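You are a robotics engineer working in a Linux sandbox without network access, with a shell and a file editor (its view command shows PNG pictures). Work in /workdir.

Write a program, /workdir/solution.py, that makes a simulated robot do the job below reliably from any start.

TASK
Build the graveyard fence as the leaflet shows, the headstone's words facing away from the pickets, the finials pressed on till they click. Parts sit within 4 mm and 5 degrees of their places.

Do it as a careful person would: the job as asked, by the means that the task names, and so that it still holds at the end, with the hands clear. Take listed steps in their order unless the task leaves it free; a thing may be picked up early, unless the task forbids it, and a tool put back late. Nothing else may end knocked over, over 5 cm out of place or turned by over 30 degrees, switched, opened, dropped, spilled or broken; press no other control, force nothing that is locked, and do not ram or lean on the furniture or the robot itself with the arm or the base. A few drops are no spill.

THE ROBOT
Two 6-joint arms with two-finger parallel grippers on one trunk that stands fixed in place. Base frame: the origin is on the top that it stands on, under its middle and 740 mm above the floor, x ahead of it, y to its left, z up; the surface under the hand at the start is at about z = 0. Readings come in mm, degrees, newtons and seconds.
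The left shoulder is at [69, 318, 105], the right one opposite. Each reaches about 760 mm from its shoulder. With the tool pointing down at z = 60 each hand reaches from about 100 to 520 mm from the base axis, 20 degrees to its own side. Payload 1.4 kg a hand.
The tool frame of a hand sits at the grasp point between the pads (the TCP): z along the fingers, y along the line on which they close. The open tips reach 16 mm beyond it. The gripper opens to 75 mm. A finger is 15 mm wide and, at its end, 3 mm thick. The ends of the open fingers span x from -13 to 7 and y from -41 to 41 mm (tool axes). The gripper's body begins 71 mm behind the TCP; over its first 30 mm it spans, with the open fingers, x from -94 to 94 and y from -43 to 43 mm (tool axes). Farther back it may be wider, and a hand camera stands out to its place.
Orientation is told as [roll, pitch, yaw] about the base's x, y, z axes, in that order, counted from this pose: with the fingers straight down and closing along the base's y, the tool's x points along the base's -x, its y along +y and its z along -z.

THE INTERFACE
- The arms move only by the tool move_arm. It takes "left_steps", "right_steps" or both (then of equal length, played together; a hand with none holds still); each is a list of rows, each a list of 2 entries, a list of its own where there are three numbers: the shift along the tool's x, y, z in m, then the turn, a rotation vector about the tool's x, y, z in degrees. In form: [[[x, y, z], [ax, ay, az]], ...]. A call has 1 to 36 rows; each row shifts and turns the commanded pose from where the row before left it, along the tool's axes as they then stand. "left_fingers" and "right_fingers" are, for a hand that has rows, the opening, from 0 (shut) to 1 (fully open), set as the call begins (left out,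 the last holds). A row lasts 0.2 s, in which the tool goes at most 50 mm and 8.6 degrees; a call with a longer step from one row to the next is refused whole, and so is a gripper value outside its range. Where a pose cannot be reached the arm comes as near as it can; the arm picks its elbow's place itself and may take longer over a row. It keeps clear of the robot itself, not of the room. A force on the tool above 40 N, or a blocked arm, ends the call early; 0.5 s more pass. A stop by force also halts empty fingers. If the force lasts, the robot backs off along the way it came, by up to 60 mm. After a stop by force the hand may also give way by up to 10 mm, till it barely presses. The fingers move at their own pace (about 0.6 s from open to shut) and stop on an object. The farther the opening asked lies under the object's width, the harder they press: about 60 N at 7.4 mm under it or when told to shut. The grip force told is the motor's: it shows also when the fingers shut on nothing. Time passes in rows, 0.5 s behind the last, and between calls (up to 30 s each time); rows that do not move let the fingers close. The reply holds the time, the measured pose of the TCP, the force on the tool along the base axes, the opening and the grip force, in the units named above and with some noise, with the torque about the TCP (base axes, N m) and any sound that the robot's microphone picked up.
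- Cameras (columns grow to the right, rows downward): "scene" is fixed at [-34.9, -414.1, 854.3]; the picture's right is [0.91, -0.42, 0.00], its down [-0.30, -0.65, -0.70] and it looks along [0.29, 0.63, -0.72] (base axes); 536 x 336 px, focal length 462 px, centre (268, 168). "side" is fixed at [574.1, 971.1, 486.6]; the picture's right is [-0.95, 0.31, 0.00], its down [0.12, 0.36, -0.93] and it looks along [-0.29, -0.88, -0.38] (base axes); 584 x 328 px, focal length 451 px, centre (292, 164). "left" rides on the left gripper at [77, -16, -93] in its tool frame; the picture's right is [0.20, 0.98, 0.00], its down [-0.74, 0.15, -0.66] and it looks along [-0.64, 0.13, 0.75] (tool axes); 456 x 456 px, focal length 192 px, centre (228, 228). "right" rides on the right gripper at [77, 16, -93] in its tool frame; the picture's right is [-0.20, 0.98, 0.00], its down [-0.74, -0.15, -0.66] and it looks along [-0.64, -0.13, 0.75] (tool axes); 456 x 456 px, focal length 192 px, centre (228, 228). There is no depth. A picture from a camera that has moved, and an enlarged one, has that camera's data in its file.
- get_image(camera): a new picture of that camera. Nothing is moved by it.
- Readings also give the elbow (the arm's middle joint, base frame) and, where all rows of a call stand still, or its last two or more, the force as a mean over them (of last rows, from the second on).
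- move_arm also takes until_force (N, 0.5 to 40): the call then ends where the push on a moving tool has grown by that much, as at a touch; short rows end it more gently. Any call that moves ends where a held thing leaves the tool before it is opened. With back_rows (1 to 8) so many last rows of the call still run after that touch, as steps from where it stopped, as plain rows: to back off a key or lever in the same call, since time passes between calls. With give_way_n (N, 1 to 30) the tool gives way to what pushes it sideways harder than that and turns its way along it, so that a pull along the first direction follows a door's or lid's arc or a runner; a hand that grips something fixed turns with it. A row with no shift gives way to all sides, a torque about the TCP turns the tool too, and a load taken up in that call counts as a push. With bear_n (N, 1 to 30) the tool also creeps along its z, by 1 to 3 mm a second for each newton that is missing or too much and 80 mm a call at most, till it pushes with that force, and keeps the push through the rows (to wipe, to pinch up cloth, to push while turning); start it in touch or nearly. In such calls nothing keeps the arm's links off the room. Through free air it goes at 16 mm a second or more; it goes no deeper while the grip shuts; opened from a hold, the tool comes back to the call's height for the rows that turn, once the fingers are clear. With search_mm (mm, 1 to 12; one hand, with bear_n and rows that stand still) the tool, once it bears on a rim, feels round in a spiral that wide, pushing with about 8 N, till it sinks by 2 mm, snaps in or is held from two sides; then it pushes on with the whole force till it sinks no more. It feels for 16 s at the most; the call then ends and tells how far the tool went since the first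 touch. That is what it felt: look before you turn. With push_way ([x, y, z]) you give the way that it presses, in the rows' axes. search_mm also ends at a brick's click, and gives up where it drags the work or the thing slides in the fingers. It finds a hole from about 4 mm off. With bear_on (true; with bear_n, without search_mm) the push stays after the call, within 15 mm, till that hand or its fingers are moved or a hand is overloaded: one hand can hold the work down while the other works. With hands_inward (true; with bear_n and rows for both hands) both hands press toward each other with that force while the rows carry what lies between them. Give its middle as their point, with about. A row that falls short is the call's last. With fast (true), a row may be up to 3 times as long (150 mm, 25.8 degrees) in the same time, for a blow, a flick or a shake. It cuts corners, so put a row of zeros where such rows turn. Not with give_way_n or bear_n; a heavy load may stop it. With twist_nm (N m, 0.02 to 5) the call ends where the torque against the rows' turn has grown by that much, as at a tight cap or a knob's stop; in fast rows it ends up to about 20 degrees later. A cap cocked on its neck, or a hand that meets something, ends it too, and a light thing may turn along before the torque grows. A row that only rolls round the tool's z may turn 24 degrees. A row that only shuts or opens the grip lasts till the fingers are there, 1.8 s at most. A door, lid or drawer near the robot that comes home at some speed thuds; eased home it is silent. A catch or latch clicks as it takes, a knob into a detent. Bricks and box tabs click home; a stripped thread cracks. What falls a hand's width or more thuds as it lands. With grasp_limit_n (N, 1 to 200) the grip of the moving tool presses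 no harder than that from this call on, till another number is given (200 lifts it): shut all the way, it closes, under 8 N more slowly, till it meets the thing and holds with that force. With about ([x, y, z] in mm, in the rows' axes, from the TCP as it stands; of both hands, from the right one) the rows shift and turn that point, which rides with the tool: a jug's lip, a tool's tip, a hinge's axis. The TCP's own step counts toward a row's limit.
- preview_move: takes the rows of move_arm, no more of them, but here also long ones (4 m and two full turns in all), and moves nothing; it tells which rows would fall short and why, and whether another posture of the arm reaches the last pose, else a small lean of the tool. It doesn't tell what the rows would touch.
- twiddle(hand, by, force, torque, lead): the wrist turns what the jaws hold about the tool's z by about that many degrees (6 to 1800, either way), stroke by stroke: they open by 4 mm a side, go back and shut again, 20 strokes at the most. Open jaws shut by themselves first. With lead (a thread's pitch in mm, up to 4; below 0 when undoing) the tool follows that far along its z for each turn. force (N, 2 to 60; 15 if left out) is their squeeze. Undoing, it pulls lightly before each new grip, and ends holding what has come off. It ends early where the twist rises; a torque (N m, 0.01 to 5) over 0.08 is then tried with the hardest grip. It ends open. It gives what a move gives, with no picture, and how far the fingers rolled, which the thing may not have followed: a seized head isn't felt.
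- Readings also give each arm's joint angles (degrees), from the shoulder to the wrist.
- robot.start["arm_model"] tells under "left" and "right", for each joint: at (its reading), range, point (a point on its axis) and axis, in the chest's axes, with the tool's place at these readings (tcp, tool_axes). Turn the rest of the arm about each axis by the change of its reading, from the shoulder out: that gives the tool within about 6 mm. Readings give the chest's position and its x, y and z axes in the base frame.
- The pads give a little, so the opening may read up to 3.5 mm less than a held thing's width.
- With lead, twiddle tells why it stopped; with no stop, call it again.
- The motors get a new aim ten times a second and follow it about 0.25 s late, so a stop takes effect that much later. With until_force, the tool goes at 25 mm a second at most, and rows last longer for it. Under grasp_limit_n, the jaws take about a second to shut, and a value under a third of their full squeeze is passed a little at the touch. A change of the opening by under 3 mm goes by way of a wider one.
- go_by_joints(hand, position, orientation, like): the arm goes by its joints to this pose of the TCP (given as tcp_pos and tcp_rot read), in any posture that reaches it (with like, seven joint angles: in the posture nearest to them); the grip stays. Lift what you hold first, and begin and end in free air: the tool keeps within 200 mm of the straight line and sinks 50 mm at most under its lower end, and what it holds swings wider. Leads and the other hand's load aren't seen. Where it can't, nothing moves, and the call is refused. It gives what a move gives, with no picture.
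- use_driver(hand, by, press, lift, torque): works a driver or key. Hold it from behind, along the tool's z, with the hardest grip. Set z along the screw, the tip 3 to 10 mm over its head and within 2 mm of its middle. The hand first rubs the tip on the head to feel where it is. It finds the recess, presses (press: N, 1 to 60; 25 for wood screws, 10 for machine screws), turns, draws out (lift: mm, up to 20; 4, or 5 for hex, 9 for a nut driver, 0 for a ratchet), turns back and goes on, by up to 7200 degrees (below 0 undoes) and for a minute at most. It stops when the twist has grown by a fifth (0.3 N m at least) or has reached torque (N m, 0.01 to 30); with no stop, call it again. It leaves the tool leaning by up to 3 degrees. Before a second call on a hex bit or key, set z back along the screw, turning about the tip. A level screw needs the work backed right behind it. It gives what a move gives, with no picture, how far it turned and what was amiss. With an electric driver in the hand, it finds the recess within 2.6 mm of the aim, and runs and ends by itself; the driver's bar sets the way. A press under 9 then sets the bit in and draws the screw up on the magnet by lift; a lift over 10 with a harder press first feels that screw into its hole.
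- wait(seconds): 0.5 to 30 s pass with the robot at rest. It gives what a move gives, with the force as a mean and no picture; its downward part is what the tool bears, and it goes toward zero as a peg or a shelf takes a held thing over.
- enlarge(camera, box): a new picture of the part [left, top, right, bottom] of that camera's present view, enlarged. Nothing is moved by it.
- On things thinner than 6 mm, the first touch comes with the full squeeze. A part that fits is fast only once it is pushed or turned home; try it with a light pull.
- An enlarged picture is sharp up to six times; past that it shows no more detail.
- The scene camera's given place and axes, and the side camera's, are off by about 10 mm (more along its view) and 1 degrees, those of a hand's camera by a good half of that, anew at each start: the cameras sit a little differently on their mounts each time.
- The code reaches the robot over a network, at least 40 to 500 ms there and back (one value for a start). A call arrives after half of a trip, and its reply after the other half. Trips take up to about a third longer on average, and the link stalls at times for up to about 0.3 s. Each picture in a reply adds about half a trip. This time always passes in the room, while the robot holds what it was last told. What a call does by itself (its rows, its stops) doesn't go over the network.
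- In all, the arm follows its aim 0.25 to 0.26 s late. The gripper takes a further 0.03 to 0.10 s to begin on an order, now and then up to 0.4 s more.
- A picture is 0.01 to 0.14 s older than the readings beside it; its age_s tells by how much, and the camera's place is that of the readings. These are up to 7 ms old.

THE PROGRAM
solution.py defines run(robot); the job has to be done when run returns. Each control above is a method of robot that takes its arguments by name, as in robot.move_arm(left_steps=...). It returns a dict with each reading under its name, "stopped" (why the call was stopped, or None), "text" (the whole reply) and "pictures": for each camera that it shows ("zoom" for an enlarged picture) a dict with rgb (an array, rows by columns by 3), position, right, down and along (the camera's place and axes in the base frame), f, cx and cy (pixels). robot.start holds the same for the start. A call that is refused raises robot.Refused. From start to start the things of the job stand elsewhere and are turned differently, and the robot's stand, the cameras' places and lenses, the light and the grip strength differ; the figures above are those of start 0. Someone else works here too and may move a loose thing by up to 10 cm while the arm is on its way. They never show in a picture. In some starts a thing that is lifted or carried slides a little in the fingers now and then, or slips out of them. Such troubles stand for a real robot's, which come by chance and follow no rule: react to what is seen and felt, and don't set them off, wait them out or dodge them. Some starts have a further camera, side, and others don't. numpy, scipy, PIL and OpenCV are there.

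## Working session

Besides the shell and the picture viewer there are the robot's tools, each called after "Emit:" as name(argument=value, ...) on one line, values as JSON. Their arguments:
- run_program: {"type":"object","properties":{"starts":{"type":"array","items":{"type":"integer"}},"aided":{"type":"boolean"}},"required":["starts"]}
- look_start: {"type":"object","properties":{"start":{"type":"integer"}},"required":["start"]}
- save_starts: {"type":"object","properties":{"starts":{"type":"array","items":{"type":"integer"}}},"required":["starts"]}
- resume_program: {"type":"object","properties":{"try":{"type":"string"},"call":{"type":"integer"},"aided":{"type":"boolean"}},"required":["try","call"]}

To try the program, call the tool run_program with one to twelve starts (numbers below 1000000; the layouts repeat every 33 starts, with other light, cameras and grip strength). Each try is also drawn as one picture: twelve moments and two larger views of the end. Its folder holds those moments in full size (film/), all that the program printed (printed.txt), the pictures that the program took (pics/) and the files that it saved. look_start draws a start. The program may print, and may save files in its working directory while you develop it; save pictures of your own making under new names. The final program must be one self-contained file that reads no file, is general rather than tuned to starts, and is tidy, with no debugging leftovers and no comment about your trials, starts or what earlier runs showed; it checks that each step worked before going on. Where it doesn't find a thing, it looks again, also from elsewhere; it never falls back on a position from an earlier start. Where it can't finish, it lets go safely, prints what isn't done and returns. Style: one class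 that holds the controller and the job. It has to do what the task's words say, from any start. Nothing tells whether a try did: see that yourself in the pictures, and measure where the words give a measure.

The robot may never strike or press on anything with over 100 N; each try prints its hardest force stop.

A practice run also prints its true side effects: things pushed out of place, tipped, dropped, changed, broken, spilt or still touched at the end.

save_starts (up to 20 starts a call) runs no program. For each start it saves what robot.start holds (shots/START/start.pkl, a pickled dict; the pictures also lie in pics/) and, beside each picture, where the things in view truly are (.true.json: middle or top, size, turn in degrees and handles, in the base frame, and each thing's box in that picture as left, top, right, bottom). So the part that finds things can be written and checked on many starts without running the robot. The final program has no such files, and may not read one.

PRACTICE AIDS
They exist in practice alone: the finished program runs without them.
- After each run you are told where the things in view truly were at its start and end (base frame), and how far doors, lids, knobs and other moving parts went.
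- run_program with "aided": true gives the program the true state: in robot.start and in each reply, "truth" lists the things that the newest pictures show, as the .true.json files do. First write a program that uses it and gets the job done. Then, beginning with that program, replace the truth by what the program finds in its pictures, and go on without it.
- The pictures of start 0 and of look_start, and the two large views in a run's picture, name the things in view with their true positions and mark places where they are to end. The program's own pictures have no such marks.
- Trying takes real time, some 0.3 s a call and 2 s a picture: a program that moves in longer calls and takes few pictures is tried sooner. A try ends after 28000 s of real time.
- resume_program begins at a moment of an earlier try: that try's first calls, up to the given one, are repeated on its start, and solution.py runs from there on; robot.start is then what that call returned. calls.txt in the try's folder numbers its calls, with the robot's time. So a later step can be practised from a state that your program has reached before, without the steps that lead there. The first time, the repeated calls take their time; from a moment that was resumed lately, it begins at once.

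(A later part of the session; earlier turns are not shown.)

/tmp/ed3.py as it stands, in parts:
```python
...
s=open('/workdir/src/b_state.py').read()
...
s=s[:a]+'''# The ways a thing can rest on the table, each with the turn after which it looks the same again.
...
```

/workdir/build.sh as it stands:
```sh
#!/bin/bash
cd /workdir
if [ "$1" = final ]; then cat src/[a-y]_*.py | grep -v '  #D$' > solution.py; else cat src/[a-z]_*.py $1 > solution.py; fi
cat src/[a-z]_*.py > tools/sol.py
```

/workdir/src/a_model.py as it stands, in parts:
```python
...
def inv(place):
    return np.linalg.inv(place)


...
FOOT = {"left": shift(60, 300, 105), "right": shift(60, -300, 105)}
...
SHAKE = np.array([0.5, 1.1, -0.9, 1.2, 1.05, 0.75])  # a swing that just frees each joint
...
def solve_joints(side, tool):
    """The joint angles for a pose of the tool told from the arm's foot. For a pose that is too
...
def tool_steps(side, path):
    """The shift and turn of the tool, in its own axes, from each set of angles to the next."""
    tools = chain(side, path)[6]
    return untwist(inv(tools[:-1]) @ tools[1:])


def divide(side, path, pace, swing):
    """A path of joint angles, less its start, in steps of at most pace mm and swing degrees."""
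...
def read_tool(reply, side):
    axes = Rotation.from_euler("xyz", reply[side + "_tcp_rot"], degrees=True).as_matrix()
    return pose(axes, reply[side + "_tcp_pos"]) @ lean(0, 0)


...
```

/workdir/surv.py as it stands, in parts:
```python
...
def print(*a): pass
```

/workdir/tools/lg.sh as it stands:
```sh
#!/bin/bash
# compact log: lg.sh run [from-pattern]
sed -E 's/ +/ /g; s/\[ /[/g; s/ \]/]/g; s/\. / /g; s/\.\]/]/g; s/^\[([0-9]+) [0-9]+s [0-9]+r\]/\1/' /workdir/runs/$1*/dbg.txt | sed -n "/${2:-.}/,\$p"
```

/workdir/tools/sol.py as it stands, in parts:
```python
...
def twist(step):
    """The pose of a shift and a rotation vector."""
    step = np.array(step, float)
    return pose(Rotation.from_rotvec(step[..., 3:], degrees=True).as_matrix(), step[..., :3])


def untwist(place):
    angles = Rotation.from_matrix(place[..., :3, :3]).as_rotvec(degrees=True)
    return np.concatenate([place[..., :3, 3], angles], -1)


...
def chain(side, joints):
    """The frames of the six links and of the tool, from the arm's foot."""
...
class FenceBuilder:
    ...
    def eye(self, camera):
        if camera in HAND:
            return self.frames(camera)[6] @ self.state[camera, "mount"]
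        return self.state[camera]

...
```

```bash
cd /workdir && tools/lg.sh 050 | grep -v OFFSET | tail -12 | cut -c1-260
```

```text
482 MEND rail 0.75 398 0.92 407 [-0.3 -0.2 -0 0 0 -0.6]
482 MENDED rail
482 travel [14.5 -38.5 118.6 76.8 93.2 3.3] 1
486 look [23] ['left'] base:0.96/350 block:1.00/193 holder:0.98/143
486 look [24] ['left'] base:0.96/377 block:1.00/193 finial0:0.91/69 finial1:0.98/43 finial2:1.00/11 finial3:0.96/68 holder:0.97/142 rail:0.97/208 short0:1.00/30 short1:1.00/30 stone:0.93/92 tall0:0.97/39 tall1:0.96/49
486 travel [-135 28.6 42.2 63.4 90 -0] 4
490 look [25] ['left'] 
492 look [26, 27, 28] ['left', 'scene', 'side'] base:0.90/575 block:1.00/259 finial0:0.97/152 finial1:0.99/69 finial2:0.94/147 finial3:0.89/146 holder:0.93/301 rail:0.91/376 stone:0.61/144 tall0:1.00/80 tall1:0.54/71 short1:1.00/37
493 close
494 close ('tall 1', 0.76, 0.93, 0.94, 32, 253, 252)
494 found tall 1 scene 0.76 [253.4 251.8 94.2] [0.1 0.2 100]
494 END []
```

View /workdir/runs/048_start679/film.png

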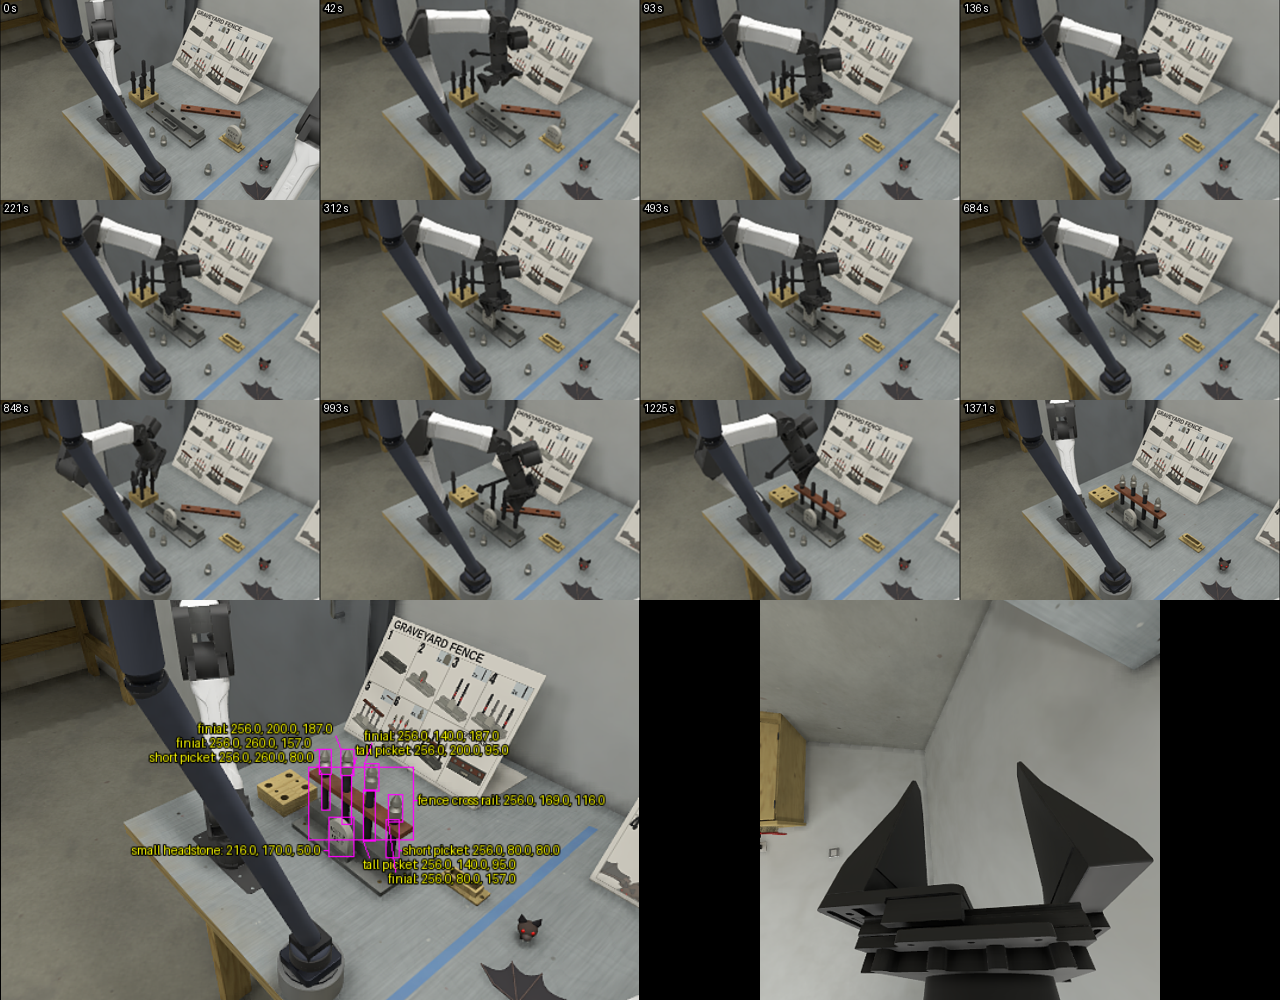

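```bash
cd /workdir && ./build.sh
```

```text
(no output)
```

Emit:
run_program(starts=[679])

```text
start 679: the program ran to its end; ended at 1544 s after 1040 calls; force stops 0; side effects: none; picture: runs/051_start679/film.png
truly, at the start (base frame, mm): short picket middle [222.0, 403.0, 74.0], turned -90.0 degrees; tall picket middle [278.0, 403.0, 89.0], turned -90.0 degrees; tall picket middle [278.0, 347.0, 89.0], turned -90.0 degrees; short picket middle [222.0, 347.0, 74.0], turned -90.0 degrees; fence cross rail middle [402.0, 129.0, 6.0], turned 128.0 degrees; small headstone middle [330.0, -35.0, 44.0], turned -90.0 degrees; finial middle [138.0, 181.0, 24.0], turned 18.0 degrees; finial middle [431.0, -8.0, 24.0], turned -118.0 degrees; finial middle [142.0, 122.0, 24.0], turned 115.0 degrees; finial middle [167.0, -64.0, 24.0], turned -171.0 degrees; bat head middle [312.0, -173.0, 25.0], turned -150.0 degrees; bat body middle [257.0, -385.0, 42.0], turned -180.0 degrees; right bat wing middle [234.0, -226.0, 8.0], turned 180.0 degrees; bat leaflet middle [614.0, -385.0, 133.0], turned -90.0 degrees
truly, at the end (base frame, mm): short picket middle [256.0, 260.0, 80.0], turned -107.0 degrees; tall picket middle [256.0, 200.0, 95.0], turned -138.0 degrees; tall picket middle [256.0, 140.0, 95.0], turned -153.0 degrees; short picket middle [256.0, 80.0, 80.0], turned 177.0 degrees; fence cross rail middle [256.0, 169.0, 116.0], turned 90.0 degrees; small headstone middle [216.0, 170.0, 50.0], turned -89.0 degrees; finial middle [256.0, 140.0, 187.0], turned 106.0 degrees; finial middle [256.0, 260.0, 157.0], turned -93.0 degrees; finial middle [256.0, 200.0, 187.0], turned -172.0 degrees; finial middle [256.0, 80.0, 157.0],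 turned -144.0 degrees; bat body middle [257.0, -385.0, 42.0], turned -180.0 degrees
Setback: stone does not go in
The fence is built.
```

```bash
cd /workdir && tools/lg.sh 051 '===== stone' | sed '/===== tall/,$d' > /tmp/s.txt; wc -l /tmp/s.txt; head -42 /tmp/s.txt | cut -c1-210; echo ...; grep -E 'lower|MISHAP|grasp|plans|press|OFFSET|^[0-9]+ inhand' /tmp/s.txt | cut -c1-130
```

```text
401 /tmp/s.txt
30 ===== stone
31 look [13] ['scene'] base:0.97/30 finial1:0.97/113 holder:0.98/173 rail:1.00/205 stone:0.92/133
31 words scene [0.6 0.3 0.7] 0.28
31 OFFSET stone [234.7 -6.1 1] False
31 plans stone [(14, np.float64(0.0)), (13, np.float64(3.0)), (10, np.float64(6.0)), (3, np.float64(3.0))]
31 travel [51.5 33.1 62.2 73.1 80.8 -40.4] 1
34 look [14] ['left'] finial0:0.99/70 finial1:0.89/75 holder:0.92/147 rail:1.00/45
35 look [15, 16] ['left', 'scene'] finial0:1.00/71 finial1:0.92/156 holder:0.89/382 rail:1.00/45 stone:0.90/202 base:0.87/30
39 look [17] ['left'] finial0:0.96/85 finial1:0.94/89 holder:0.94/148 rail:1.00/10
39 look [18] ['left'] finial0:0.94/87 finial1:0.94/89 holder:0.94/148 rail:1.00/10 stone:0.93/99
41 settle 4.1 [-26 30 -80 28 -11 5] [-13 15 -40 14 -6 2]
43 settle 1.8 [-8 25 -55 20 6 -4] [-17 28 -67 24 -3 1]
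43 grasp stone [346.5 -11.4 5.9 0.7 0.2 0.3] err [0.9 -1.5 0.4 0.1 0 -0] [51.4 32.7 74.9 60.6 81 -39.3]
48 look [19] ['left'] finial0:0.96/75 finial1:0.96/76 holder:0.97/183 rail:1.00/57
49 look [20, 21] ['left', 'scene'] finial0:0.95/78 finial1:0.96/124 holder:0.90/420 rail:1.00/173 stone:0.86/238 base:0.91/22
49 inhand [-1.1 -0.4 -1.6 -0.9 -0.6 0.8] 13.2
49 travel [39.3 -17.2 122.7 65.9 78.4 -51] 4
52 look [22] ['left'] base:0.91/292 finial1:0.93/42 finial2:0.92/85 finial3:0.98/65 holder:0.96/50 rail:0.99/248
52 look [23] ['left'] base:0.91/293 finial1:0.93/43 finial2:0.93/84 finial3:0.98/65 holder:0.96/49 rail:0.99/248 stone:0.92/104
52 line 10.1 [-2.2 1.3 34.7 0.2 0.6 0.2] inhand [-1.2 -0.4 -0.7 -0.8 -1.2 0.8]
56 settle 0.8 [15 7 19 -29 7 24] [-9 31 -58 9 1 13]
57 look [24] ['left'] base:0.93/281 finial1:0.96/45 finial2:0.96/84 finial3:0.95/65 holder:0.98/41 rail:1.00/240
59 look [25, 26, 27] ['left', 'scene', 'side'] base:0.93/1180 finial1:0.96/45 finial2:0.90/225 finial3:0.94/185 holder:0.95/41 rail:1.00/490 stone:0.88/359 block:0.99/161 finial0:0.88/16 short0:1.00/66 short1:1
59 line 2.1 [-0.6 1.5 20.8 0.1 0.3 0.1] inhand [-1 -0.4 -1.6 -0.6 -0.9 0.8]
61 settle 1.5 [3 12 -2 -26 2 -13] [-8 37 -59 -4 2 6]
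62 look [28] ['left'] base:0.88/283 finial1:1.00/44 finial2:0.94/84 finial3:0.93/68 holder:0.93/42 rail:0.99/244
64 look [29, 30, 31] ['left', 'scene', 'side'] base:0.93/1159 finial1:1.00/44 finial2:0.93/227 finial3:0.91/190 holder:0.95/42 rail:1.00/489 stone:0.90/360 block:1.00/161 finial0:0.94/16 short0:1.00/65 short1:1
64 line 2.6 [-2.6 0.5 18.8 -0 0.4 0] inhand [-0.9 -0.4 -1.7 -0.5 -1 0.8]
66 settle 1.4 [-19 -13 -11 12 11 -17] [-17 31 -64 2 8 -2]
67 look [32] ['left'] base:0.88/283 finial1:1.00/43 finial2:0.94/85 finial3:0.94/66 holder:0.95/44 rail:0.99/246
69 look [33, 34, 35] ['left', 'scene', 'side'] base:0.92/1155 finial1:1.00/44 finial2:0.93/224 finial3:0.94/195 holder:0.95/44 rail:0.99/488 stone:0.88/359 block:1.00/159 finial0:0.94/16 short0:1.00/65 short1:1
69 line 2.2 [-2.1 -0.8 18.1 -0 0.3 0.1] inhand [-1 -0.4 -1.7 -0.4 -0.9 0.7]
71 settle 0.8 [16 0 -13 -0 21 12] [-10 31 -71 2 18 4]
72 look [36] ['left'] base:0.89/282 finial1:0.93/41 finial2:0.95/84 finial3:0.94/64 holder:0.98/44 rail:1.00/247
74 look [37, 38, 39] ['left', 'scene', 'side'] base:0.93/1154 finial1:0.93/41 finial2:0.92/223 finial3:0.91/194 holder:0.98/44 rail:1.00/488 stone:0.91/358 block:1.00/160 finial0:0.94/16 short0:1.00/65 short1:1
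76 lower 2.5 [-0.7 0.4 14.1 -0.3 -0.4 0.4] [0.3, -0.2, 11.7] 13.0
78 look [40] ['left'] base:0.90/284 finial1:0.96/45 finial2:0.94/83 finial3:0.96/67 holder:0.93/42 rail:0.98/247
78 look [41] ['left'] base:0.90/284 finial1:0.93/45 finial2:0.94/83 finial3:0.97/67 holder:0.93/42 rail:0.99/247 stone:0.91/108
78 line 3.0 [-2.7 0.7 19.2 -0.6 -0.1 0.5] inhand [-0.9 -0.3 -0.9 -0.4 -1.5 0.7]
80 settle 0.8 [-21 -1 -23 36 -19 -47] [-20 30 -82 20 9 -20]
81 look [42] ['left'] base:0.87/275 finial1:0.95/43 finial2:0.92/83 finial3:0.93/69 holder:0.97/37 rail:0.99/241
83 look [43, 44, 45] ['left', 'scene', 'side'] base:0.92/1147 finial1:0.95/43 finial2:0.91/217 finial3:0.92/192 holder:0.94/36 rail:1.00/476 stone:0.89/356 block:1.00/160 finial0:0.88/17 short0:1.00/66 short1:1
...
31 OFFSET stone [234.7 -6.1 1] False
31 plans stone [(14, np.float64(0.0)), (13, np.float64(3.0)), (10, np.float64(6.0)), (3, np.float64(3.0))]
43 grasp stone [346.5 -11.4 5.9 0.7 0.2 0.3] err [0.9 -1.5 0.4 0.1 0 -0] [51.4 32.7 74.9 60.6 81 -39.3]
49 inhand [-1.1 -0.4 -1.6 -0.9 -0.6 0.8] 13.2
76 lower 2.5 [-0.7 0.4 14.1 -0.3 -0.4 0.4] [0.3, -0.2, 11.7] 13.0
102 lower 2.5 [-1.1 -0 13.9 -0.4 -0.4 0.5] [0.1, -1.1, 11.4] 13.0
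138 lower 2.5 [-2.4 1.2 14 -0.3 -0.2 0.3] [-0.4, 0.5, 12.7] 13.0
180 lower 2.5 [-5.5 0.6 13.6 -0.1 -0.3 0.9] [-1.1, 0.4, 18.0] 13.0
228 lower 2.5 [-9.4 -3.6 13.2 -0.4 -0.3 1.2] [-0.7, 2.0, 21.0] 13.0
276 lower 2.5 [-22.5 -1.5 0.1 0.6 1.4 1.1] [-0.7, 1.6, 12.5] 13.0
278 MISHAP stone does not go in 13.0 [192.5 193.4 68.8]
317 lower 2.5 [-0.3 -0.1 13.9 -0.4 -0.7 0.2] [-1.1, 1.1, 11.8] 13.0
355 lower 2.5 [-2.6 -1.1 14.1 -0.4 -0.3 0.5] [-0.6, 0.5, 10.4] 13.0
399 lower 2.5 [-9 -3 13.8 -0.3 -0 0.6] [-1.6, 0.4, 18.5] 13.0
447 lower 2.5 [-9 -5.2 13.3 -0.7 -0.6 0.9] [-1.6, 0.0, 17.7] 13.0
495 lower 2.5 [-21 -1 0.7 0.5 1.4 0.6] [-2.0, 2.2, 11.6] 13.0
543 lower 2.5 [-22.8 -5 -0 0 1.1 0.3] [-2.8, 1.8, 14.3] 13.0
545 MISHAP stone does not go in 13.0 [191.5 188.7 68.6]
574 lower -2 [-0 0 1.2 -0 0.2 0] [0.0, -1.2, 1.9] 13.0
589 OFFSET stone [163.8 -10.8 83.9] False
589 plans stone [(13, np.float64(0.0)), (7, np.float64(3.0)), (5, np.float64(6.0)), (-4, np.float64(3.0))]
600 grasp stone [96.8 99.2 1.1 -0.8 0.2 -84.6] err [-0 -0.6 0.1 0.1 -0.2 -0.1] [84.1 -8.9 126.3 61.9 74.8 -92.6]
607 inhand [1.4 0.1 -0.7 -0.5 -0.2 0.1] 13.2
622 lower 2.5 [-0.8 1.9 13.9 -0.2 -0.5 0.1] [0.8, 1.4, 9.8] 13.0
640 lower 2.5 [0 0.3 4.4 0 -0.1 -0.1] [1.3, 0.2, 0.2] 13.0
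642 lower -4 [-0.2 -0.6 0.4 -0.2 -0.4 -0.1] [1.0, -0.5, 4.0] 13.0
648 OFFSET stone [0.3 -0.1 0.7] False
648 OFFSET stone [0.3 -0.1 0.7] False
```

```bash
cd /workdir && grep -E 'lower|MISHAP|line|settle|!!' /tmp/s.txt | sed -n '11,125p' | cut -c1-100 | sed 's/ inhand.*//'; grep -n '^FRICTION\|^SHAKE\|^STIFFNESS\|^SAG' src/a_model.py; sed -n '/def allowed/,/^$/p' src/d_move.py
```

```text
76 lower 2.5 [-0.7 0.4 14.1 -0.3 -0.4 0.4] [0.3, -0.2, 11.7] 13.0
78 line 3.0 [-2.7 0.7 19.2 -0.6 -0.1 0.5]
80 settle 0.8 [-21 -1 -23 36 -19 -47] [-20 30 -82 20 9 -20]
83 line 2.1 [-1.8 0.8 18.7 0.6 0.2 0.2]
85 settle 2.1 [-19 -9 -21 -6 -10 -25] [-30 26 -93 17 4 -32]
87 settle 0.6 [4 -28 7 3 14 14] [-27 12 -89 19 11 -25]
90 line 1.6 [-1.5 -0.3 18.3 -0.1 0.3 -0.1]
92 settle 0.7 [-20 4 2 3 -6 -23] [-37 14 -89 20 8 -37]
95 line 1.9 [-1.7 -0.6 19.1 0.1 0.1 0]
97 settle 0.8 [-16 24 -24 20 2 -21] [-45 26 -100 31 8 -48]
102 lower 2.5 [-1.1 -0 13.9 -0.4 -0.4 0.5] [0.1, -1.1, 11.4] 13.0
104 line 5.0 [-4.6 1 17.4 -0.5 -0 0.4]
106 settle 1.2 [-23 13 -22 13 -8 -41] [-57 33 -112 37 4 -68]
108 settle 0.3 [-9 -7 6 1 -5 -17] [-62 29 -109 38 2 -77]
111 line 2.1 [-1.9 0.4 19.8 0.5 0.1 -0.1]
113 settle 1.2 [-25 12 -42 33 -10 -8] [-74 35 -130 54 -3 -81]
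115 settle 1.4 [6 -25 -12 1 22 1] [-71 23 -135 55 8 -80]
117 settle 0.8 [-21 -18 -4 10 -11 -39] [-82 14 -137 60 2 -100]
120 line 1.5 [-1.4 0.3 17.9 0.2 0.2 0.2]
122 settle 1.3 [-22 34 -9 6 6 -28] [-93 31 -142 63 5 -114]
124 settle 0.5 [-1 2 -11 11 4 -21] [-94 32 -148 68 7 -124]
127 line 1.8 [-1.7 -0.3 18.6 -0.1 0.1 0.1]
129 settle 1.9 [-27 14 -50 33 -5 -35] [-107 39 -150 85 5 -142]
131 settle 2.3 [-8 5 -40 7 4 -12] [-111 41 -150 88 7 -148]
133 settle 2.4 [-17 13 -58 28 -6 -33] [-119 47 -150 102 4 -150]
138 lower 2.5 [-2.4 1.2 14 -0.3 -0.2 0.3] [-0.4, 0.5, 12.7] 13.0
140 line 8.5 [-7.6 3.2 16.5 -0.2 0.4 0.4]
144 settle 3.8 [-27 18 -69 9 -14 -23] [-133 57 -150 107 -3 -150]
146 settle 4.6 [2 6 -73 2 5 -19] [-132 60 -150 108 -1 -150]
148 settle 4.8 [-11 -5 -79 16 8 -41] [-138 57 -150 116 3 -150]
151 line 6.2 [-5.1 3 16 0.9 0.8 0.3]
153 settle 5.6 [1 13 -80 -6 -1 -38] [-137 63 -150 113 3 -150]
155 settle 5.5 [-26 11 -80 -2 -19 -65] [-150 69 -150 112 -7 -150]
157 settle 5.7 [-22 34 -80 15 4 -64] [-150 86 -150 119 -5 -150]
160 line 6.7 [-5.8 2.2 15.2 0.3 0.6 0.4]
162 settle 6.1 [-33 24 -80 16 -5 -80] [-150 98 -150 127 -7 -150]
164 settle 6.3 [-63 34 -80 25 -13 -80] [-150 115 -150 140 -14 -150]
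166 settle 6.9 [-66 20 -80 9 -10 -80] [-150 125 -150 144 -19 -150]
169 line 7.7 [-6.9 2.1 15.3 0.6 0.7 0.6]
171 settle 6.7 [-80 60 -80 32 -39 -80] [-150 150 -150 150 -38 -150]
173 settle 6.7 [-80 -0 -80 9 -29 -80] [-150 150 -150 150 -53 -150]
175 settle 6.7 [-80 13 -80 23 -30 -80] [-150 150 -150 150 -68 -150]
180 lower 2.5 [-5.5 0.6 13.6 -0.1 -0.3 0.9] [-1.1, 0.4, 18.0] 13.0
182 line 8.8 [-7.8 -0.2 14.1 -0.3 -0.4 1.1]
186 settle 9.4 [-80 27 -80 73 45 -80] [-150 150 -150 150 -46 -150]
188 settle 9.5 [-80 30 -80 80 37 -80] [-150 150 -150 150 -27 -150]
190 settle 9.4 [-80 28 -80 80 37 -80] [-150 150 -150 150 -8 -150]
193 line 11.0 [-10.3 -2.4 14.9 0.2 1.1 0.6]
197 settle 10.1 [-80 54 -80 63 21 -80] [-150 150 -150 150 2 -150]
199 settle 9.9 [-80 43 -80 60 13 -80] [-150 150 -150 150 9 -150]
201 settle 9.5 [-80 32 -80 59 -9 -80] [-150 150 -150 150 4 -150]
204 line 10.7 [-9.8 -2.9 14.9 0.3 0.7 0.7]
208 settle 9.4 [-80 55 -80 74 -22 -80] [-150 150 -150 150 -7 -150]
210 settle 9.7 [-80 63 -80 78 -14 -80] [-150 150 -150 150 -14 -150]
212 settle 10.0 [-80 80 -80 80 -15 -80] [-150 150 -150 150 -22 -150]
215 line 11.0 [-9.9 -2.9 14.9 0.1 0.4 0.9]
219 settle 10.3 [-80 80 -80 80 -33 -80] [-150 150 -150 150 -38 -150]
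221 settle 10.5 [-80 80 -80 80 -24 -80] [-150 150 -150 150 -50 -150]
223 settle 10.8 [-80 80 -80 80 -26 -80] [-150 150 -150 150 -63 -150]
228 lower 2.5 [-9.4 -3.6 13.2 -0.4 -0.3 1.2] [-0.7, 2.0, 21.0] 13.0
230 line 19.4 [-16.2 -8.3 14.2 -0.2 -0.8 1.9]
234 settle 22.6 [-80 2 -80 80 48 -80] [-150 150 -150 150 -39 -150]
236 settle 21.8 [-80 13 -80 80 19 -80] [-150 150 -150 150 -30 -150]
238 settle 22.5 [-80 4 -80 80 10 -80] [-150 150 -150 150 -25 -150]
241 line 24.4 [-22.9 1.5 5.6 2.1 2.9 0.7]
245 settle 23.3 [-80 41 -80 80 6 -80] [-150 150 -150 150 -22 -150]
247 settle 23.9 [-80 20 -80 80 -8 -80] [-150 150 -150 150 -26 -150]
249 settle 23.7 [-80 26 -80 80 -3 -80] [-150 150 -150 150 -28 -150]
252 line 25.0 [-23.1 1.5 3.8 1.7 2.6 0.9]
256 settle 24.5 [-80 26 -80 80 1 -80] [-150 150 -150 150 -27 -150]
258 settle 24.8 [-80 41 -80 80 -9 -80] [-150 150 -150 150 -32 -150]
260 settle 24.7 [-80 48 -80 80 -2 -80] [-150 150 -150 150 -33 -150]
263 line 25.5 [-23.4 0 3.4 1.3 2.5 1]
267 settle 24.9 [-80 64 -80 80 -5 -80] [-150 150 -150 150 -35 -150]
269 settle 24.9 [-80 80 -80 80 -18 -80] [-150 150 -150 150 -45 -150]
271 settle 24.8 [-80 80 -80 80 -34 -80] [-150 150 -150 150 -61 -150]
276 lower 2.5 [-22.5 -1.5 0.1 0.6 1.4 1.1] [-0.7, 1.6, 12.5] 13.0
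278 MISHAP stone does not go in 13.0 [192.5 193.4 68.8]
283 line 12.3 [-2.7 1.9 38 -0.1 1.9 0.5]
287 settle 4.1 [80 -80 80 -80 70 80] [-110 110 -110 110 -26 -110]
289 settle 3.4 [80 -80 80 -80 13 80] [-70 70 -70 70 -20 -70]
291 settle 2.8 [42 -68 47 -80 4 44] [-49 36 -46 30 -18 -48]
294 line 5.2 [-1.4 4.9 19.9 1.3 0.7 -0.3]
296 settle 3.3 [7 -27 -3 -52 -4 10] [-46 22 -48 4 -20 -43]
298 settle 1.3 [19 13 -16 -10 17 -1] [-36 29 -56 -1 -11 -43]
300 settle 1.5 [-4 -16 -2 -20 -2 -9] [-39 21 -56 -11 -12 -48]
303 line 2.3 [-2.3 0.6 18.3 0.3 0.4 -0]
305 settle 0.7 [-13 -2 -1 -2 1 -17] [-45 20 -57 -12 -11 -56]
308 line 1.7 [-1.6 -0.5 19.1 0 0.1 0]
310 settle 1.2 [-30 11 -14 16 -1 -33] [-60 26 -64 -4 -12 -73]
312 settle 1.0 [-9 -10 -7 -4 2 3] [-64 21 -67 -6 -11 -71]
317 lower 2.5 [-0.3 -0.1 13.9 -0.4 -0.7 0.2] [-1.1, 1.1, 11.8] 13.0
319 line 3.1 [-2.6 1.4 17.2 -0.6 -0.5 0.1]
321 settle 2.0 [-31 -2 -52 48 -9 -49] [-80 20 -93 18 -15 -96]
323 settle 1.0 [-22 7 -19 14 -1 -13] [-91 23 -103 25 -16 -103]
325 settle 1.4 [-16 12 -18 9 11 -27] [-99 29 -112 29 -10 -116]
328 line 3.1 [-3 0.2 19.3 0.5 0.2 -0.1]
330 settle 1.3 [-17 -2 -23 10 -7 -25] [-108 28 -123 34 -14 -129]
332 settle 1.3 [-35 2 -0 16 -8 -49] [-125 29 -123 42 -18 -150]
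334 settle 1.1 [-28 31 -20 16 -2 -24] [-139 45 -133 50 -19 -150]
337 line 1.8 [-1.7 -0.4 18.7 -0.2 -0.1 0.1]
339 settle 1.5 [-23 -43 -10 20 -2 -32] [-150 23 -138 60 -20 -150]
341 settle 0.8 [-31 23 -10 8 -20 -50] [-150 35 -144 64 -30 -150]
344 line 1.4 [-1.2 0.1 18.9 -0 -0.2 0.3]
346 settle 1.6 [-23 -8 1 18 9 -40] [-150 30 -143 73 -25 -150]
348 settle 1.9 [-26 22 -24 19 3 -74] [-150 41 -150 83 -24 -150]
350 settle 2.5 [-56 -15 -18 9 -28 -80] [-150 34 -150 87 -38 -150]
355 lower 2.5 [-2.6 -1.1 14.1 -0.4 -0.3 0.5] [-0.6, 0.5, 10.4] 13.0
357 line 9.0 [-8 -2.8 17 -0.5 0.1 0.8]
361 settle 3.2 [-80 0 -25 22 -19 -80] [-150 34 -150 98 -47 -150]
363 settle 4.1 [-66 21 -34 10 8 -80] [-150 44 -150 103 -43 -150]
365 settle 4.4 [-69 10 -49 22 6 -80] [-150 49 -150 114 -40 -150]
368 line 5.8 [-5.6 -0.5 18 0.6 0.5 0.3]
370 settle 5.5 [-80 10 -48 8 -11 -80] [-150 54 -150 119 -45 -150]
372 settle 6.0 [-80 -5 -49 19 -19 -80] [-150 51 -150 128 -55 -150]
278:STIFFNESS = np.array([80, 80, 80, 10, 10, 10.0])  # N m per radian
279:FRICTION = np.array([0.35, 0.6, 0.65, 1.0, 0.9, 0.9])  # how far a moving joint trails
280:SHAKE = np.array([0.5, 1.1, -0.9, 1.2, 1.05, 0.75])  # a swing that just frees each joint
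281:SAG = np.array([0, 1, 0, 3, 5, 0.0])  # unread bend for each metre of the hand's lever
    def allowed(self, path):
        """Whether the robot itself would follow these joint angles."""
        try:
            reply = self.robot.preview_move(**self.rows(np.clip(path, LOWEST, HIGHEST)))
        except self.robot.Refused:
            return False
        if "fall short" in reply["text"]: self.note("  preview", len(path), reply["text"][27:170])  #D
        return "fall short" not in reply["text"]
```

```bash
cd /workdir && sed -n '/^def tool_steps/,/^def effort/p' src/a_model.py | head -40; grep -n '^LOWEST\|^HIGHEST' src/a_model.py; sed -n '/^def untwist/,/^$/p' src/a_model.py; sed -n 48,53p runs/051_start679/calls.txt; tail -1 runs/051_start679/dbg.txt; cat > /tmp/exp.py <<'EOF'
def run(robot):
    side = "left"
    def J(r): return solve_joints(side, inv(FOOT[side]) @ read_tool(r, side))
    q = J(robot.start); builtins.print(q)
    def rows(path): return {"left_steps": [[(s[:3] / 1000).tolist(), s[3:].tolist()] for s in tool_steps(side, np.vstack([q, path]))]}
    count = 16
    swing = np.outer(np.linspace(1.5, 0.5, count) * (-1.0) ** (np.arange(count) // 2), SHAKE)
    path = divide(side, np.vstack([q, q + swing, q]), 45, 8)
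    builtins.print(robot.preview_move(**rows(path))["text"][:600])
    for k in range(8):
        r = robot.move_arm(**rows(path))
        builtins.print(k, r["left_tcp_pos"], r["left_tcp_rot"], r["left_joint angles"], r["left_wrist_force"])
        if k == 0: builtins.print(r["text"][:1200])
EOF
./build.sh /tmp/exp.py
```

```text
def tool_steps(side, path):
    """The shift and turn of the tool, in its own axes, from each set of angles to the next."""
    tools = chain(side, path)[6]
    return untwist(inv(tools[:-1]) @ tools[1:])


def divide(side, path, pace, swing):
    """A path of joint angles, less its start, in steps of at most pace mm and swing degrees."""
    out = []
    for start, end in zip(path, path[1:]):
        steps = tool_steps(side, np.linspace(start, end, 9)) * 8
        count = max(np.linalg.norm(steps[:, :3], axis=1).max() / pace,
                    np.linalg.norm(steps[:, 3:], axis=1).max() / swing)
        out.append(np.linspace(start, end, int(count) + 2)[1:])
    return np.concatenate(out)


def read_tool(reply, side):
    axes = Rotation.from_euler("xyz", reply[side + "_tcp_rot"], degrees=True).as_matrix()
    return pose(axes, reply[side + "_tcp_pos"]) @ lean(0, 0)


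# ---------------------------------------------------------------- pictures

def camera_pose(picture):
    axes = Rotation.from_matrix(np.c_[picture["right"], picture["down"], picture["along"]])
    return pose(axes.as_matrix(), picture["position"])


def develop(picture, camera):
    """Adds the two layers in which edges are sought: brightness and warmth of colour."""
    rgb = picture["rgb"].astype(np.float32)
    bright = rgb.mean(2) / max(70.0, float(np.percentile(rgb, 70)))
    warm = np.log((rgb[..., 0] + 25) / (rgb[..., 2] + 25))
    layers = np.dstack([cv2.GaussianBlur(bright, (0, 0), 0.7), cv2.GaussianBlur(warm, (0, 0), 1.0)])
    return dict(picture, camera=camera, layers=layers, size=np.array(rgb.shape[1::-1]), fields={})


def project(picture, points):
    centre = [picture["cx"] - 0.5, picture["cy"] - 0.5]
276:LOWEST = np.array([-146, -86, 24, -86, 12, -116.0])
277:HIGHEST = np.array([171, 116, 173, 88, 168, 116.0])
def untwist(place):
    angles = Rotation.from_matrix(place[..., :3, :3]).as_rotvec(degrees=True)
    return np.concatenate([place[..., :3, 3], angles], -1)

48 81.5 s get_image
49 81.8 s enlarge
50 82.8 s preview_move
51 86.7 s move_arm
52 86.8 s get_image
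53 87.2 s preview_move
[1040 1543s 2113r] END []
```

Emit:
resume_program(try="051_start679", call=61)

```text
start 679: the program ran to its end; ended at 134 s after 9 calls; force stops 0; side effects: gf stone is still touched; picture: runs/052_start679/film.png
truly, at the start (base frame, mm): short picket middle [222.0, 403.0, 74.0], turned -90.0 degrees; tall picket middle [278.0, 403.0, 89.0], turned -90.0 degrees; tall picket middle [278.0, 347.0, 89.0], turned -90.0 degrees; short picket middle [222.0, 347.0, 74.0], turned -90.0 degrees; fence cross rail middle [402.0, 129.0, 6.0], turned 128.0 degrees; small headstone middle [330.0, -35.0, 44.0], turned -90.0 degrees; finial middle [138.0, 181.0, 24.0], turned 18.0 degrees; finial middle [431.0, -8.0, 24.0], turned -118.0 degrees; finial middle [142.0, 122.0, 24.0], turned 115.0 degrees; finial middle [167.0, -64.0, 24.0], turned -171.0 degrees; bat head middle [312.0, -173.0, 25.0], turned -150.0 degrees; bat body middle [257.0, -385.0, 42.0], turned -180.0 degrees; right bat wing middle [234.0, -226.0, 8.0], turned 180.0 degrees; bat leaflet middle [614.0, -385.0, 133.0], turned -90.0 degrees
truly, at the end (base frame, mm): short picket middle [222.0, 403.0, 74.0], turned -90.0 degrees; tall picket middle [278.0, 403.0, 89.0], turned -90.0 degrees; tall picket middle [278.0, 347.0, 89.0], turned -90.0 degrees; short picket middle [222.0, 347.0, 74.0], turned -90.0 degrees; fence cross rail middle [402.0, 129.0, 6.0], turned 128.0 degrees; small headstone middle [212.0, 171.0, 67.0], turned -89.0 degrees; finial middle [138.0, 181.0, 24.0], turned 18.0 degrees; finial middle [431.0, -8.0, 24.0], turned -118.0 degrees; finial middle [142.0, 122.0, 24.0], turned 115.0 degrees; finial middle [167.0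, -64.0, 24.0], turned -171.0 degrees; bat head middle [312.0, -173.0, 25.0], turned -150.0 degrees; bat body middle [257.0, -385.0, 42.0], turned -180.0 degrees; fence leaflet middle [624.0, 290.0, 133.0], turned -92.0 degrees; right bat wing middle [234.0, -226.0, 8.0], turned 180.0 degrees
[ 39.5 -17.2 126.6  61.8  78.7 -50.7]
every row is in reach
0 [216.4, 170.8, 86.7] [-0.4, -14.3, -91.1] [39.7, -17.1, 0.0, 126.7, 61.7, 78.6, -50.6] [1.1, -0.9, 0.2]
time: 105.3
left_tcp_pos: [216.4, 170.8, 86.7]
left_tcp_rot: [-0.4, -14.3, -91.1]
left_wrist_force: [1.1, -0.9, 0.2]
left_ft_torque: [0.02, 0.02, 0.02]
left_width: 13.0
left_finger_force: 56.1
left_joint angles: [39.7, -17.1, 0.0, 126.7, 61.7, 78.6, -50.6]
left_elbow: [16.2, 336.9, 357.1]
right_tcp_pos: [307.6, -733.7, 278.0]
right_tcp_rot: [-0.1, -46.6, -59.7]
right_wrist_force: [-0.3, 1.1, -0.6]
right_ft_torque: [0.06, -0.01, -0.03]
right_width: 75.0
right_finger_force: 0.0
right_joint angles: [-60.3, 27.6, 0.0, 43.5, 62.3, 89.7, -0.4]
right_elbow: [131.0, -424.1, 339.0]
left joints allow a turn about the tool's z of: [60.0, -190.0]
chest position: [0.0, 0.1, 104.9]
chest axes: [[1.0, 0.0, 0.0], [0.0, 1.0, 0.0], [0.0, 0.0, 1.0]]
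1 [216.4, 171.6, 87.2] [-0.3, -14.4, -91.1] [39.5, -17.2, 0.0, 126.7, 61.8, 78.6, -50.8] [0.4, 0.1, -0.6]
2 [215.7, 171.7, 87.3] [-0.4, -14.3, -91.1] [39.6, -17.3, 0.0, 126.7, 61.9, 78.6, -50.7] [1.3, 0.6, -0.2]
3 [215.7, 171.3, 87.0] [-0.4, -14.3, -91.1] [39.6, -17.2, 0.0, 126.7, 61.9, 78.6, -50.6] [1.3, -0.7, -1.3]
4 [215.0, 171.7, 85.5] [-0.7, -14.1, -90.9] [39.7, -17.0, 0.0, 126.9, 61.8, 78.6, -50.4] [-0.2, 0.2, -0.3]
5 [214.5, 171.8, 87.4] [-0.4, -14.3, -91.1] [39.9, -17.6, 0.0, 126.8, 62.0, 78.7, -50.4] [0.5, -0.9, -0.7]
6 [214.3, 171.3, 86.5] [-0.5, -14.2, -91.1] [40.0, -17.3, 0.0, 126.9, 61.9, 78.7, -50.3] [0.6, -0.8, -0.3]
7 [214.4, 171.7, 86.7] [-0.5, -14.2, -90.9] [39.9, -17.4, 0.0, 126.9, 61.9, 78.7, -50.2] [0.5, 0.3, -0.3]
```

```bash
cd /workdir && tools/lg.sh 049 | grep settle | awk 'NR%4==0' | cut -c1-90; cat > /tmp/exp.py <<'EOF'
def run(robot):
    side = "left"
    def J(r): return solve_joints(side, inv(FOOT[side]) @ read_tool(r, side))
    r = robot.move_arm(left_steps=[[[0, 0, -0.01], [0, 0, 0]]] * 4)
    q = J(r)
    def send(steps): return robot.move_arm(left_steps=[[(s[:3] / 1000).tolist(), s[3:].tolist()] for s in steps])
    count = 16
    swing = np.outer(np.linspace(1.5, 0.5, count) * (-1.0) ** (np.arange(count) // 2), SHAKE)
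    path = divide(side, np.vstack([q, q + swing, q]), 45, 8)
    S = tool_steps(side, np.vstack([q, path]))
    np.set_printoptions(precision=2)
    builtins.print(S[:4])
    T = np.eye(4)
    for s in S: T = T @ twist(s)
    builtins.print("closure", untwist(T))
    def measure(tag):
        P = [send(S) for _ in range(2)]
        builtins.print(tag, np.mean([p["left_tcp_pos"] for p in P], 0), np.mean([p["left_tcp_rot"] for p in P], 0))
    measure("start")
    for _ in range(10): send(S)
    measure("10 shakes")
    for _ in range(10): send(S[:3] * 0)
    measure("10 still")
    A = np.array([[3, 4, 5, 0, 0, 0], [-3, -4, -5, 0, 0, 0]] * 8, float)
    for _ in range(10): send(A)
    measure("10 shifts only")
    tools = chain(side, np.vstack([q, path]))[6]; at = tools[0]
    for _ in range(10):
        R = []
        for t in tools[1:]:
            s = untwist(inv(at) @ t).round(1); R.append(s); at = at @ twist(s)
        send(R)
    measure("10 rounded to 0.1")
    Z = tool_steps(side, np.vstack([q, divide(side, np.vstack([q, q - swing, q]), 45, 8)]))
    for _ in range(10): send(Z)
    measure("10 mirrored")
EOF
./build.sh /tmp/exp.py
```

```text
69 settle 1.4 [6 -26 1 -8 14 -18] [10 -51 -5 -12 -3 -2]
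172 settle 2.1 [-3 22 26 -59 10 17] [27 -1 9 -37 22 23]
346 settle 2.9 [-3 46 7 10 -18 -9] [13 28 -11 3 -1 -9]
416 settle 1.6 [-33 -75 17 0 -43 -11] [9 1 7 -20 -9 -4]
464 settle 1.3 [13 43 -7 -7 33 10] [7 24 -35 -3 -3 -15]
```

Emit:
resume_program(try="051_start679", call=61)

```text
start 679: the program ran to its end; ended at 323 s after 63 calls; force stops 0; side effects: gf stone is still touched; picture: runs/053_start679/film.png
truly, at the start (base frame, mm): short picket middle [222.0, 403.0, 74.0], turned -90.0 degrees; tall picket middle [278.0, 403.0, 89.0], turned -90.0 degrees; tall picket middle [278.0, 347.0, 89.0], turned -90.0 degrees; short picket middle [222.0, 347.0, 74.0], turned -90.0 degrees; fence cross rail middle [402.0, 129.0, 6.0], turned 128.0 degrees; small headstone middle [330.0, -35.0, 44.0], turned -90.0 degrees; finial middle [138.0, 181.0, 24.0], turned 18.0 degrees; finial middle [431.0, -8.0, 24.0], turned -118.0 degrees; finial middle [142.0, 122.0, 24.0], turned 115.0 degrees; finial middle [167.0, -64.0, 24.0], turned -171.0 degrees; bat head middle [312.0, -173.0, 25.0], turned -150.0 degrees; bat body middle [257.0, -385.0, 42.0], turned -180.0 degrees; right bat wing middle [234.0, -226.0, 8.0], turned 180.0 degrees; bat leaflet middle [614.0, -385.0, 133.0], turned -90.0 degrees
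truly, at the end (base frame, mm): short picket middle [222.0, 403.0, 74.0], turned -90.0 degrees; tall picket middle [278.0, 403.0, 89.0], turned -90.0 degrees; tall picket middle [278.0, 347.0, 89.0], turned -90.0 degrees; short picket middle [222.0, 347.0, 74.0], turned -90.0 degrees; fence cross rail middle [402.0, 129.0, 6.0], turned 128.0 degrees; small headstone middle [216.0, 181.0, 108.0], turned -89.0 degrees; finial middle [138.0, 181.0, 24.0], turned 18.0 degrees; finial middle [431.0, -8.0, 24.0], turned -118.0 degrees; finial middle [142.0, 122.0, 24.0], turned 115.0 degrees; finial middle [167.0, -64.0, 24.0], turned -171.0 degrees; bat head middle [312.0, -173.0, 25.0], turned -150.0 degrees; bat body middle [257.0, -385.0, 42.0], turned -180.0 degrees; fence leaflet middle [624.0, 290.0, 133.0], turned -92.0 degrees; right bat wing middle [234.0, -226.0, 8.0], turned 180.0 degrees
[[ 2.36 -0.92 -1.49  0.79  2.53 -0.78]
 [-0.11  0.04  0.07 -0.03 -0.11  0.03]
 [-4.62  1.8   2.33 -1.55 -4.7   1.51]
 [ 0.11 -0.05 -0.06  0.04  0.11 -0.04]]
closure [-0.  0. -0.  0. -0.  0.]
start [217.45 181.3  126.3 ] [ -0.2  -14.35 -91.15]
10 shakes [218.5  182.75 126.3 ] [ -0.5 -14.  -90.8]
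10 still [219.   182.25 126.25] [ -0.55 -14.1  -90.8 ]
10 shifts only [218.65 183.05 127.2 ] [ -0.5  -14.05 -90.7 ]
10 rounded to 0.1 [218.95 183.1  127.15] [ -0.6  -14.05 -90.7 ]
10 mirrored [218.75 181.75 127.25] [ -0.7  -14.1  -90.45]
```

```bash
cd /workdir && cat > /tmp/exp.py <<'EOF'
def run(robot):
    side = "left"
    def J(r): return solve_joints(side, inv(FOOT[side]) @ read_tool(r, side))
    r = robot.move_arm(left_steps=[[[0, 0, -0.01], [0, 0, 0]]] * 6)
    q = J(r)
    def send(steps): return robot.move_arm(left_steps=[[(s[:3] / 1000).tolist(), s[3:].tolist()] for s in steps])
    swing = np.outer(np.linspace(1.5, 0.5, 16) * (-1.0) ** (np.arange(16) // 2), SHAKE)
    tools = chain(side, np.vstack([q, q + swing, q]))[6]; at = tools[0]; S = []
    for t in tools[1:]:
        s = untwist(inv(at) @ t).round(1); S.append(s); at = at @ twist(s)
    np.set_printoptions(precision=2)
    last = read_tool(send(S), side)
    for step, calls in (([0.04, 0, 0, 0, 0, 0.04], 6), ([-0.06, 0, 0, 0, 0, -0.06], 4), ([0.14, 0, 0, 0, 0, 0.004], 6), ([-0.004, 0, 0, 0, 0, 0.014], 8)):
        for _ in range(calls): send(np.tile(step, (36, 1)))
        now = read_tool(send(S), side)
        builtins.print(step, "per row x1000:", untwist(inv(last) @ now) / 36 / calls * 1000); last = now
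EOF
./build.sh /tmp/exp.py
```

```text
(no output)
```

Emit:
resume_program(try="051_start679", call=61)

```text
start 679: the program ran to its end; ended at 311 s after 30 calls; force stops 0; side effects: gf stone is still touched; picture: runs/054_start679/film.png
truly, at the start (base frame, mm): short picket middle [222.0, 403.0, 74.0], turned -90.0 degrees; tall picket middle [278.0, 403.0, 89.0], turned -90.0 degrees; tall picket middle [278.0, 347.0, 89.0], turned -90.0 degrees; short picket middle [222.0, 347.0, 74.0], turned -90.0 degrees; fence cross rail middle [402.0, 129.0, 6.0], turned 128.0 degrees; small headstone middle [330.0, -35.0, 44.0], turned -90.0 degrees; finial middle [138.0, 181.0, 24.0], turned 18.0 degrees; finial middle [431.0, -8.0, 24.0], turned -118.0 degrees; finial middle [142.0, 122.0, 24.0], turned 115.0 degrees; finial middle [167.0, -64.0, 24.0], turned -171.0 degrees; bat head middle [312.0, -173.0, 25.0], turned -150.0 degrees; bat body middle [257.0, -385.0, 42.0], turned -180.0 degrees; right bat wing middle [234.0, -226.0, 8.0], turned 180.0 degrees; bat leaflet middle [614.0, -385.0, 133.0], turned -90.0 degrees
truly, at the end (base frame, mm): short picket middle [222.0, 403.0, 74.0], turned -90.0 degrees; tall picket middle [278.0, 403.0, 89.0], turned -90.0 degrees; tall picket middle [278.0, 347.0, 89.0], turned -90.0 degrees; short picket middle [222.0, 347.0, 74.0], turned -90.0 degrees; fence cross rail middle [402.0, 129.0, 6.0], turned 128.0 degrees; small headstone middle [214.0, 193.0, 124.0], turned -92.0 degrees; finial middle [138.0, 181.0, 24.0], turned 18.0 degrees; finial middle [431.0, -8.0, 24.0], turned -118.0 degrees; finial middle [142.0, 122.0, 24.0], turned 115.0 degrees; finial middle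 [167.0, -64.0, 24.0], turned -171.0 degrees; bat head middle [312.0, -173.0, 25.0], turned -150.0 degrees; bat body middle [257.0, -385.0, 42.0], turned -180.0 degrees; fence leaflet middle [624.0, 290.0, 133.0], turned -92.0 degrees
[0.04, 0, 0, 0, 0, 0.04] per row x1000: [-4.82  0.96 -4.04 -1.22 -0.61 40.84]
[-0.06, 0, 0, 0, 0, -0.06] per row x1000: [-87.51  -0.33  10.68   2.52   0.86 -61.25]
[0.14, 0, 0, 0, 0, 0.004] per row x1000: [96.84  2.5  -2.56 -0.7   0.01  0.9 ]
[-0.004, 0, 0, 0, 0, 0.014] per row x1000: [-0.74  1.04 -1.61 -0.3  -0.36  9.76]
```

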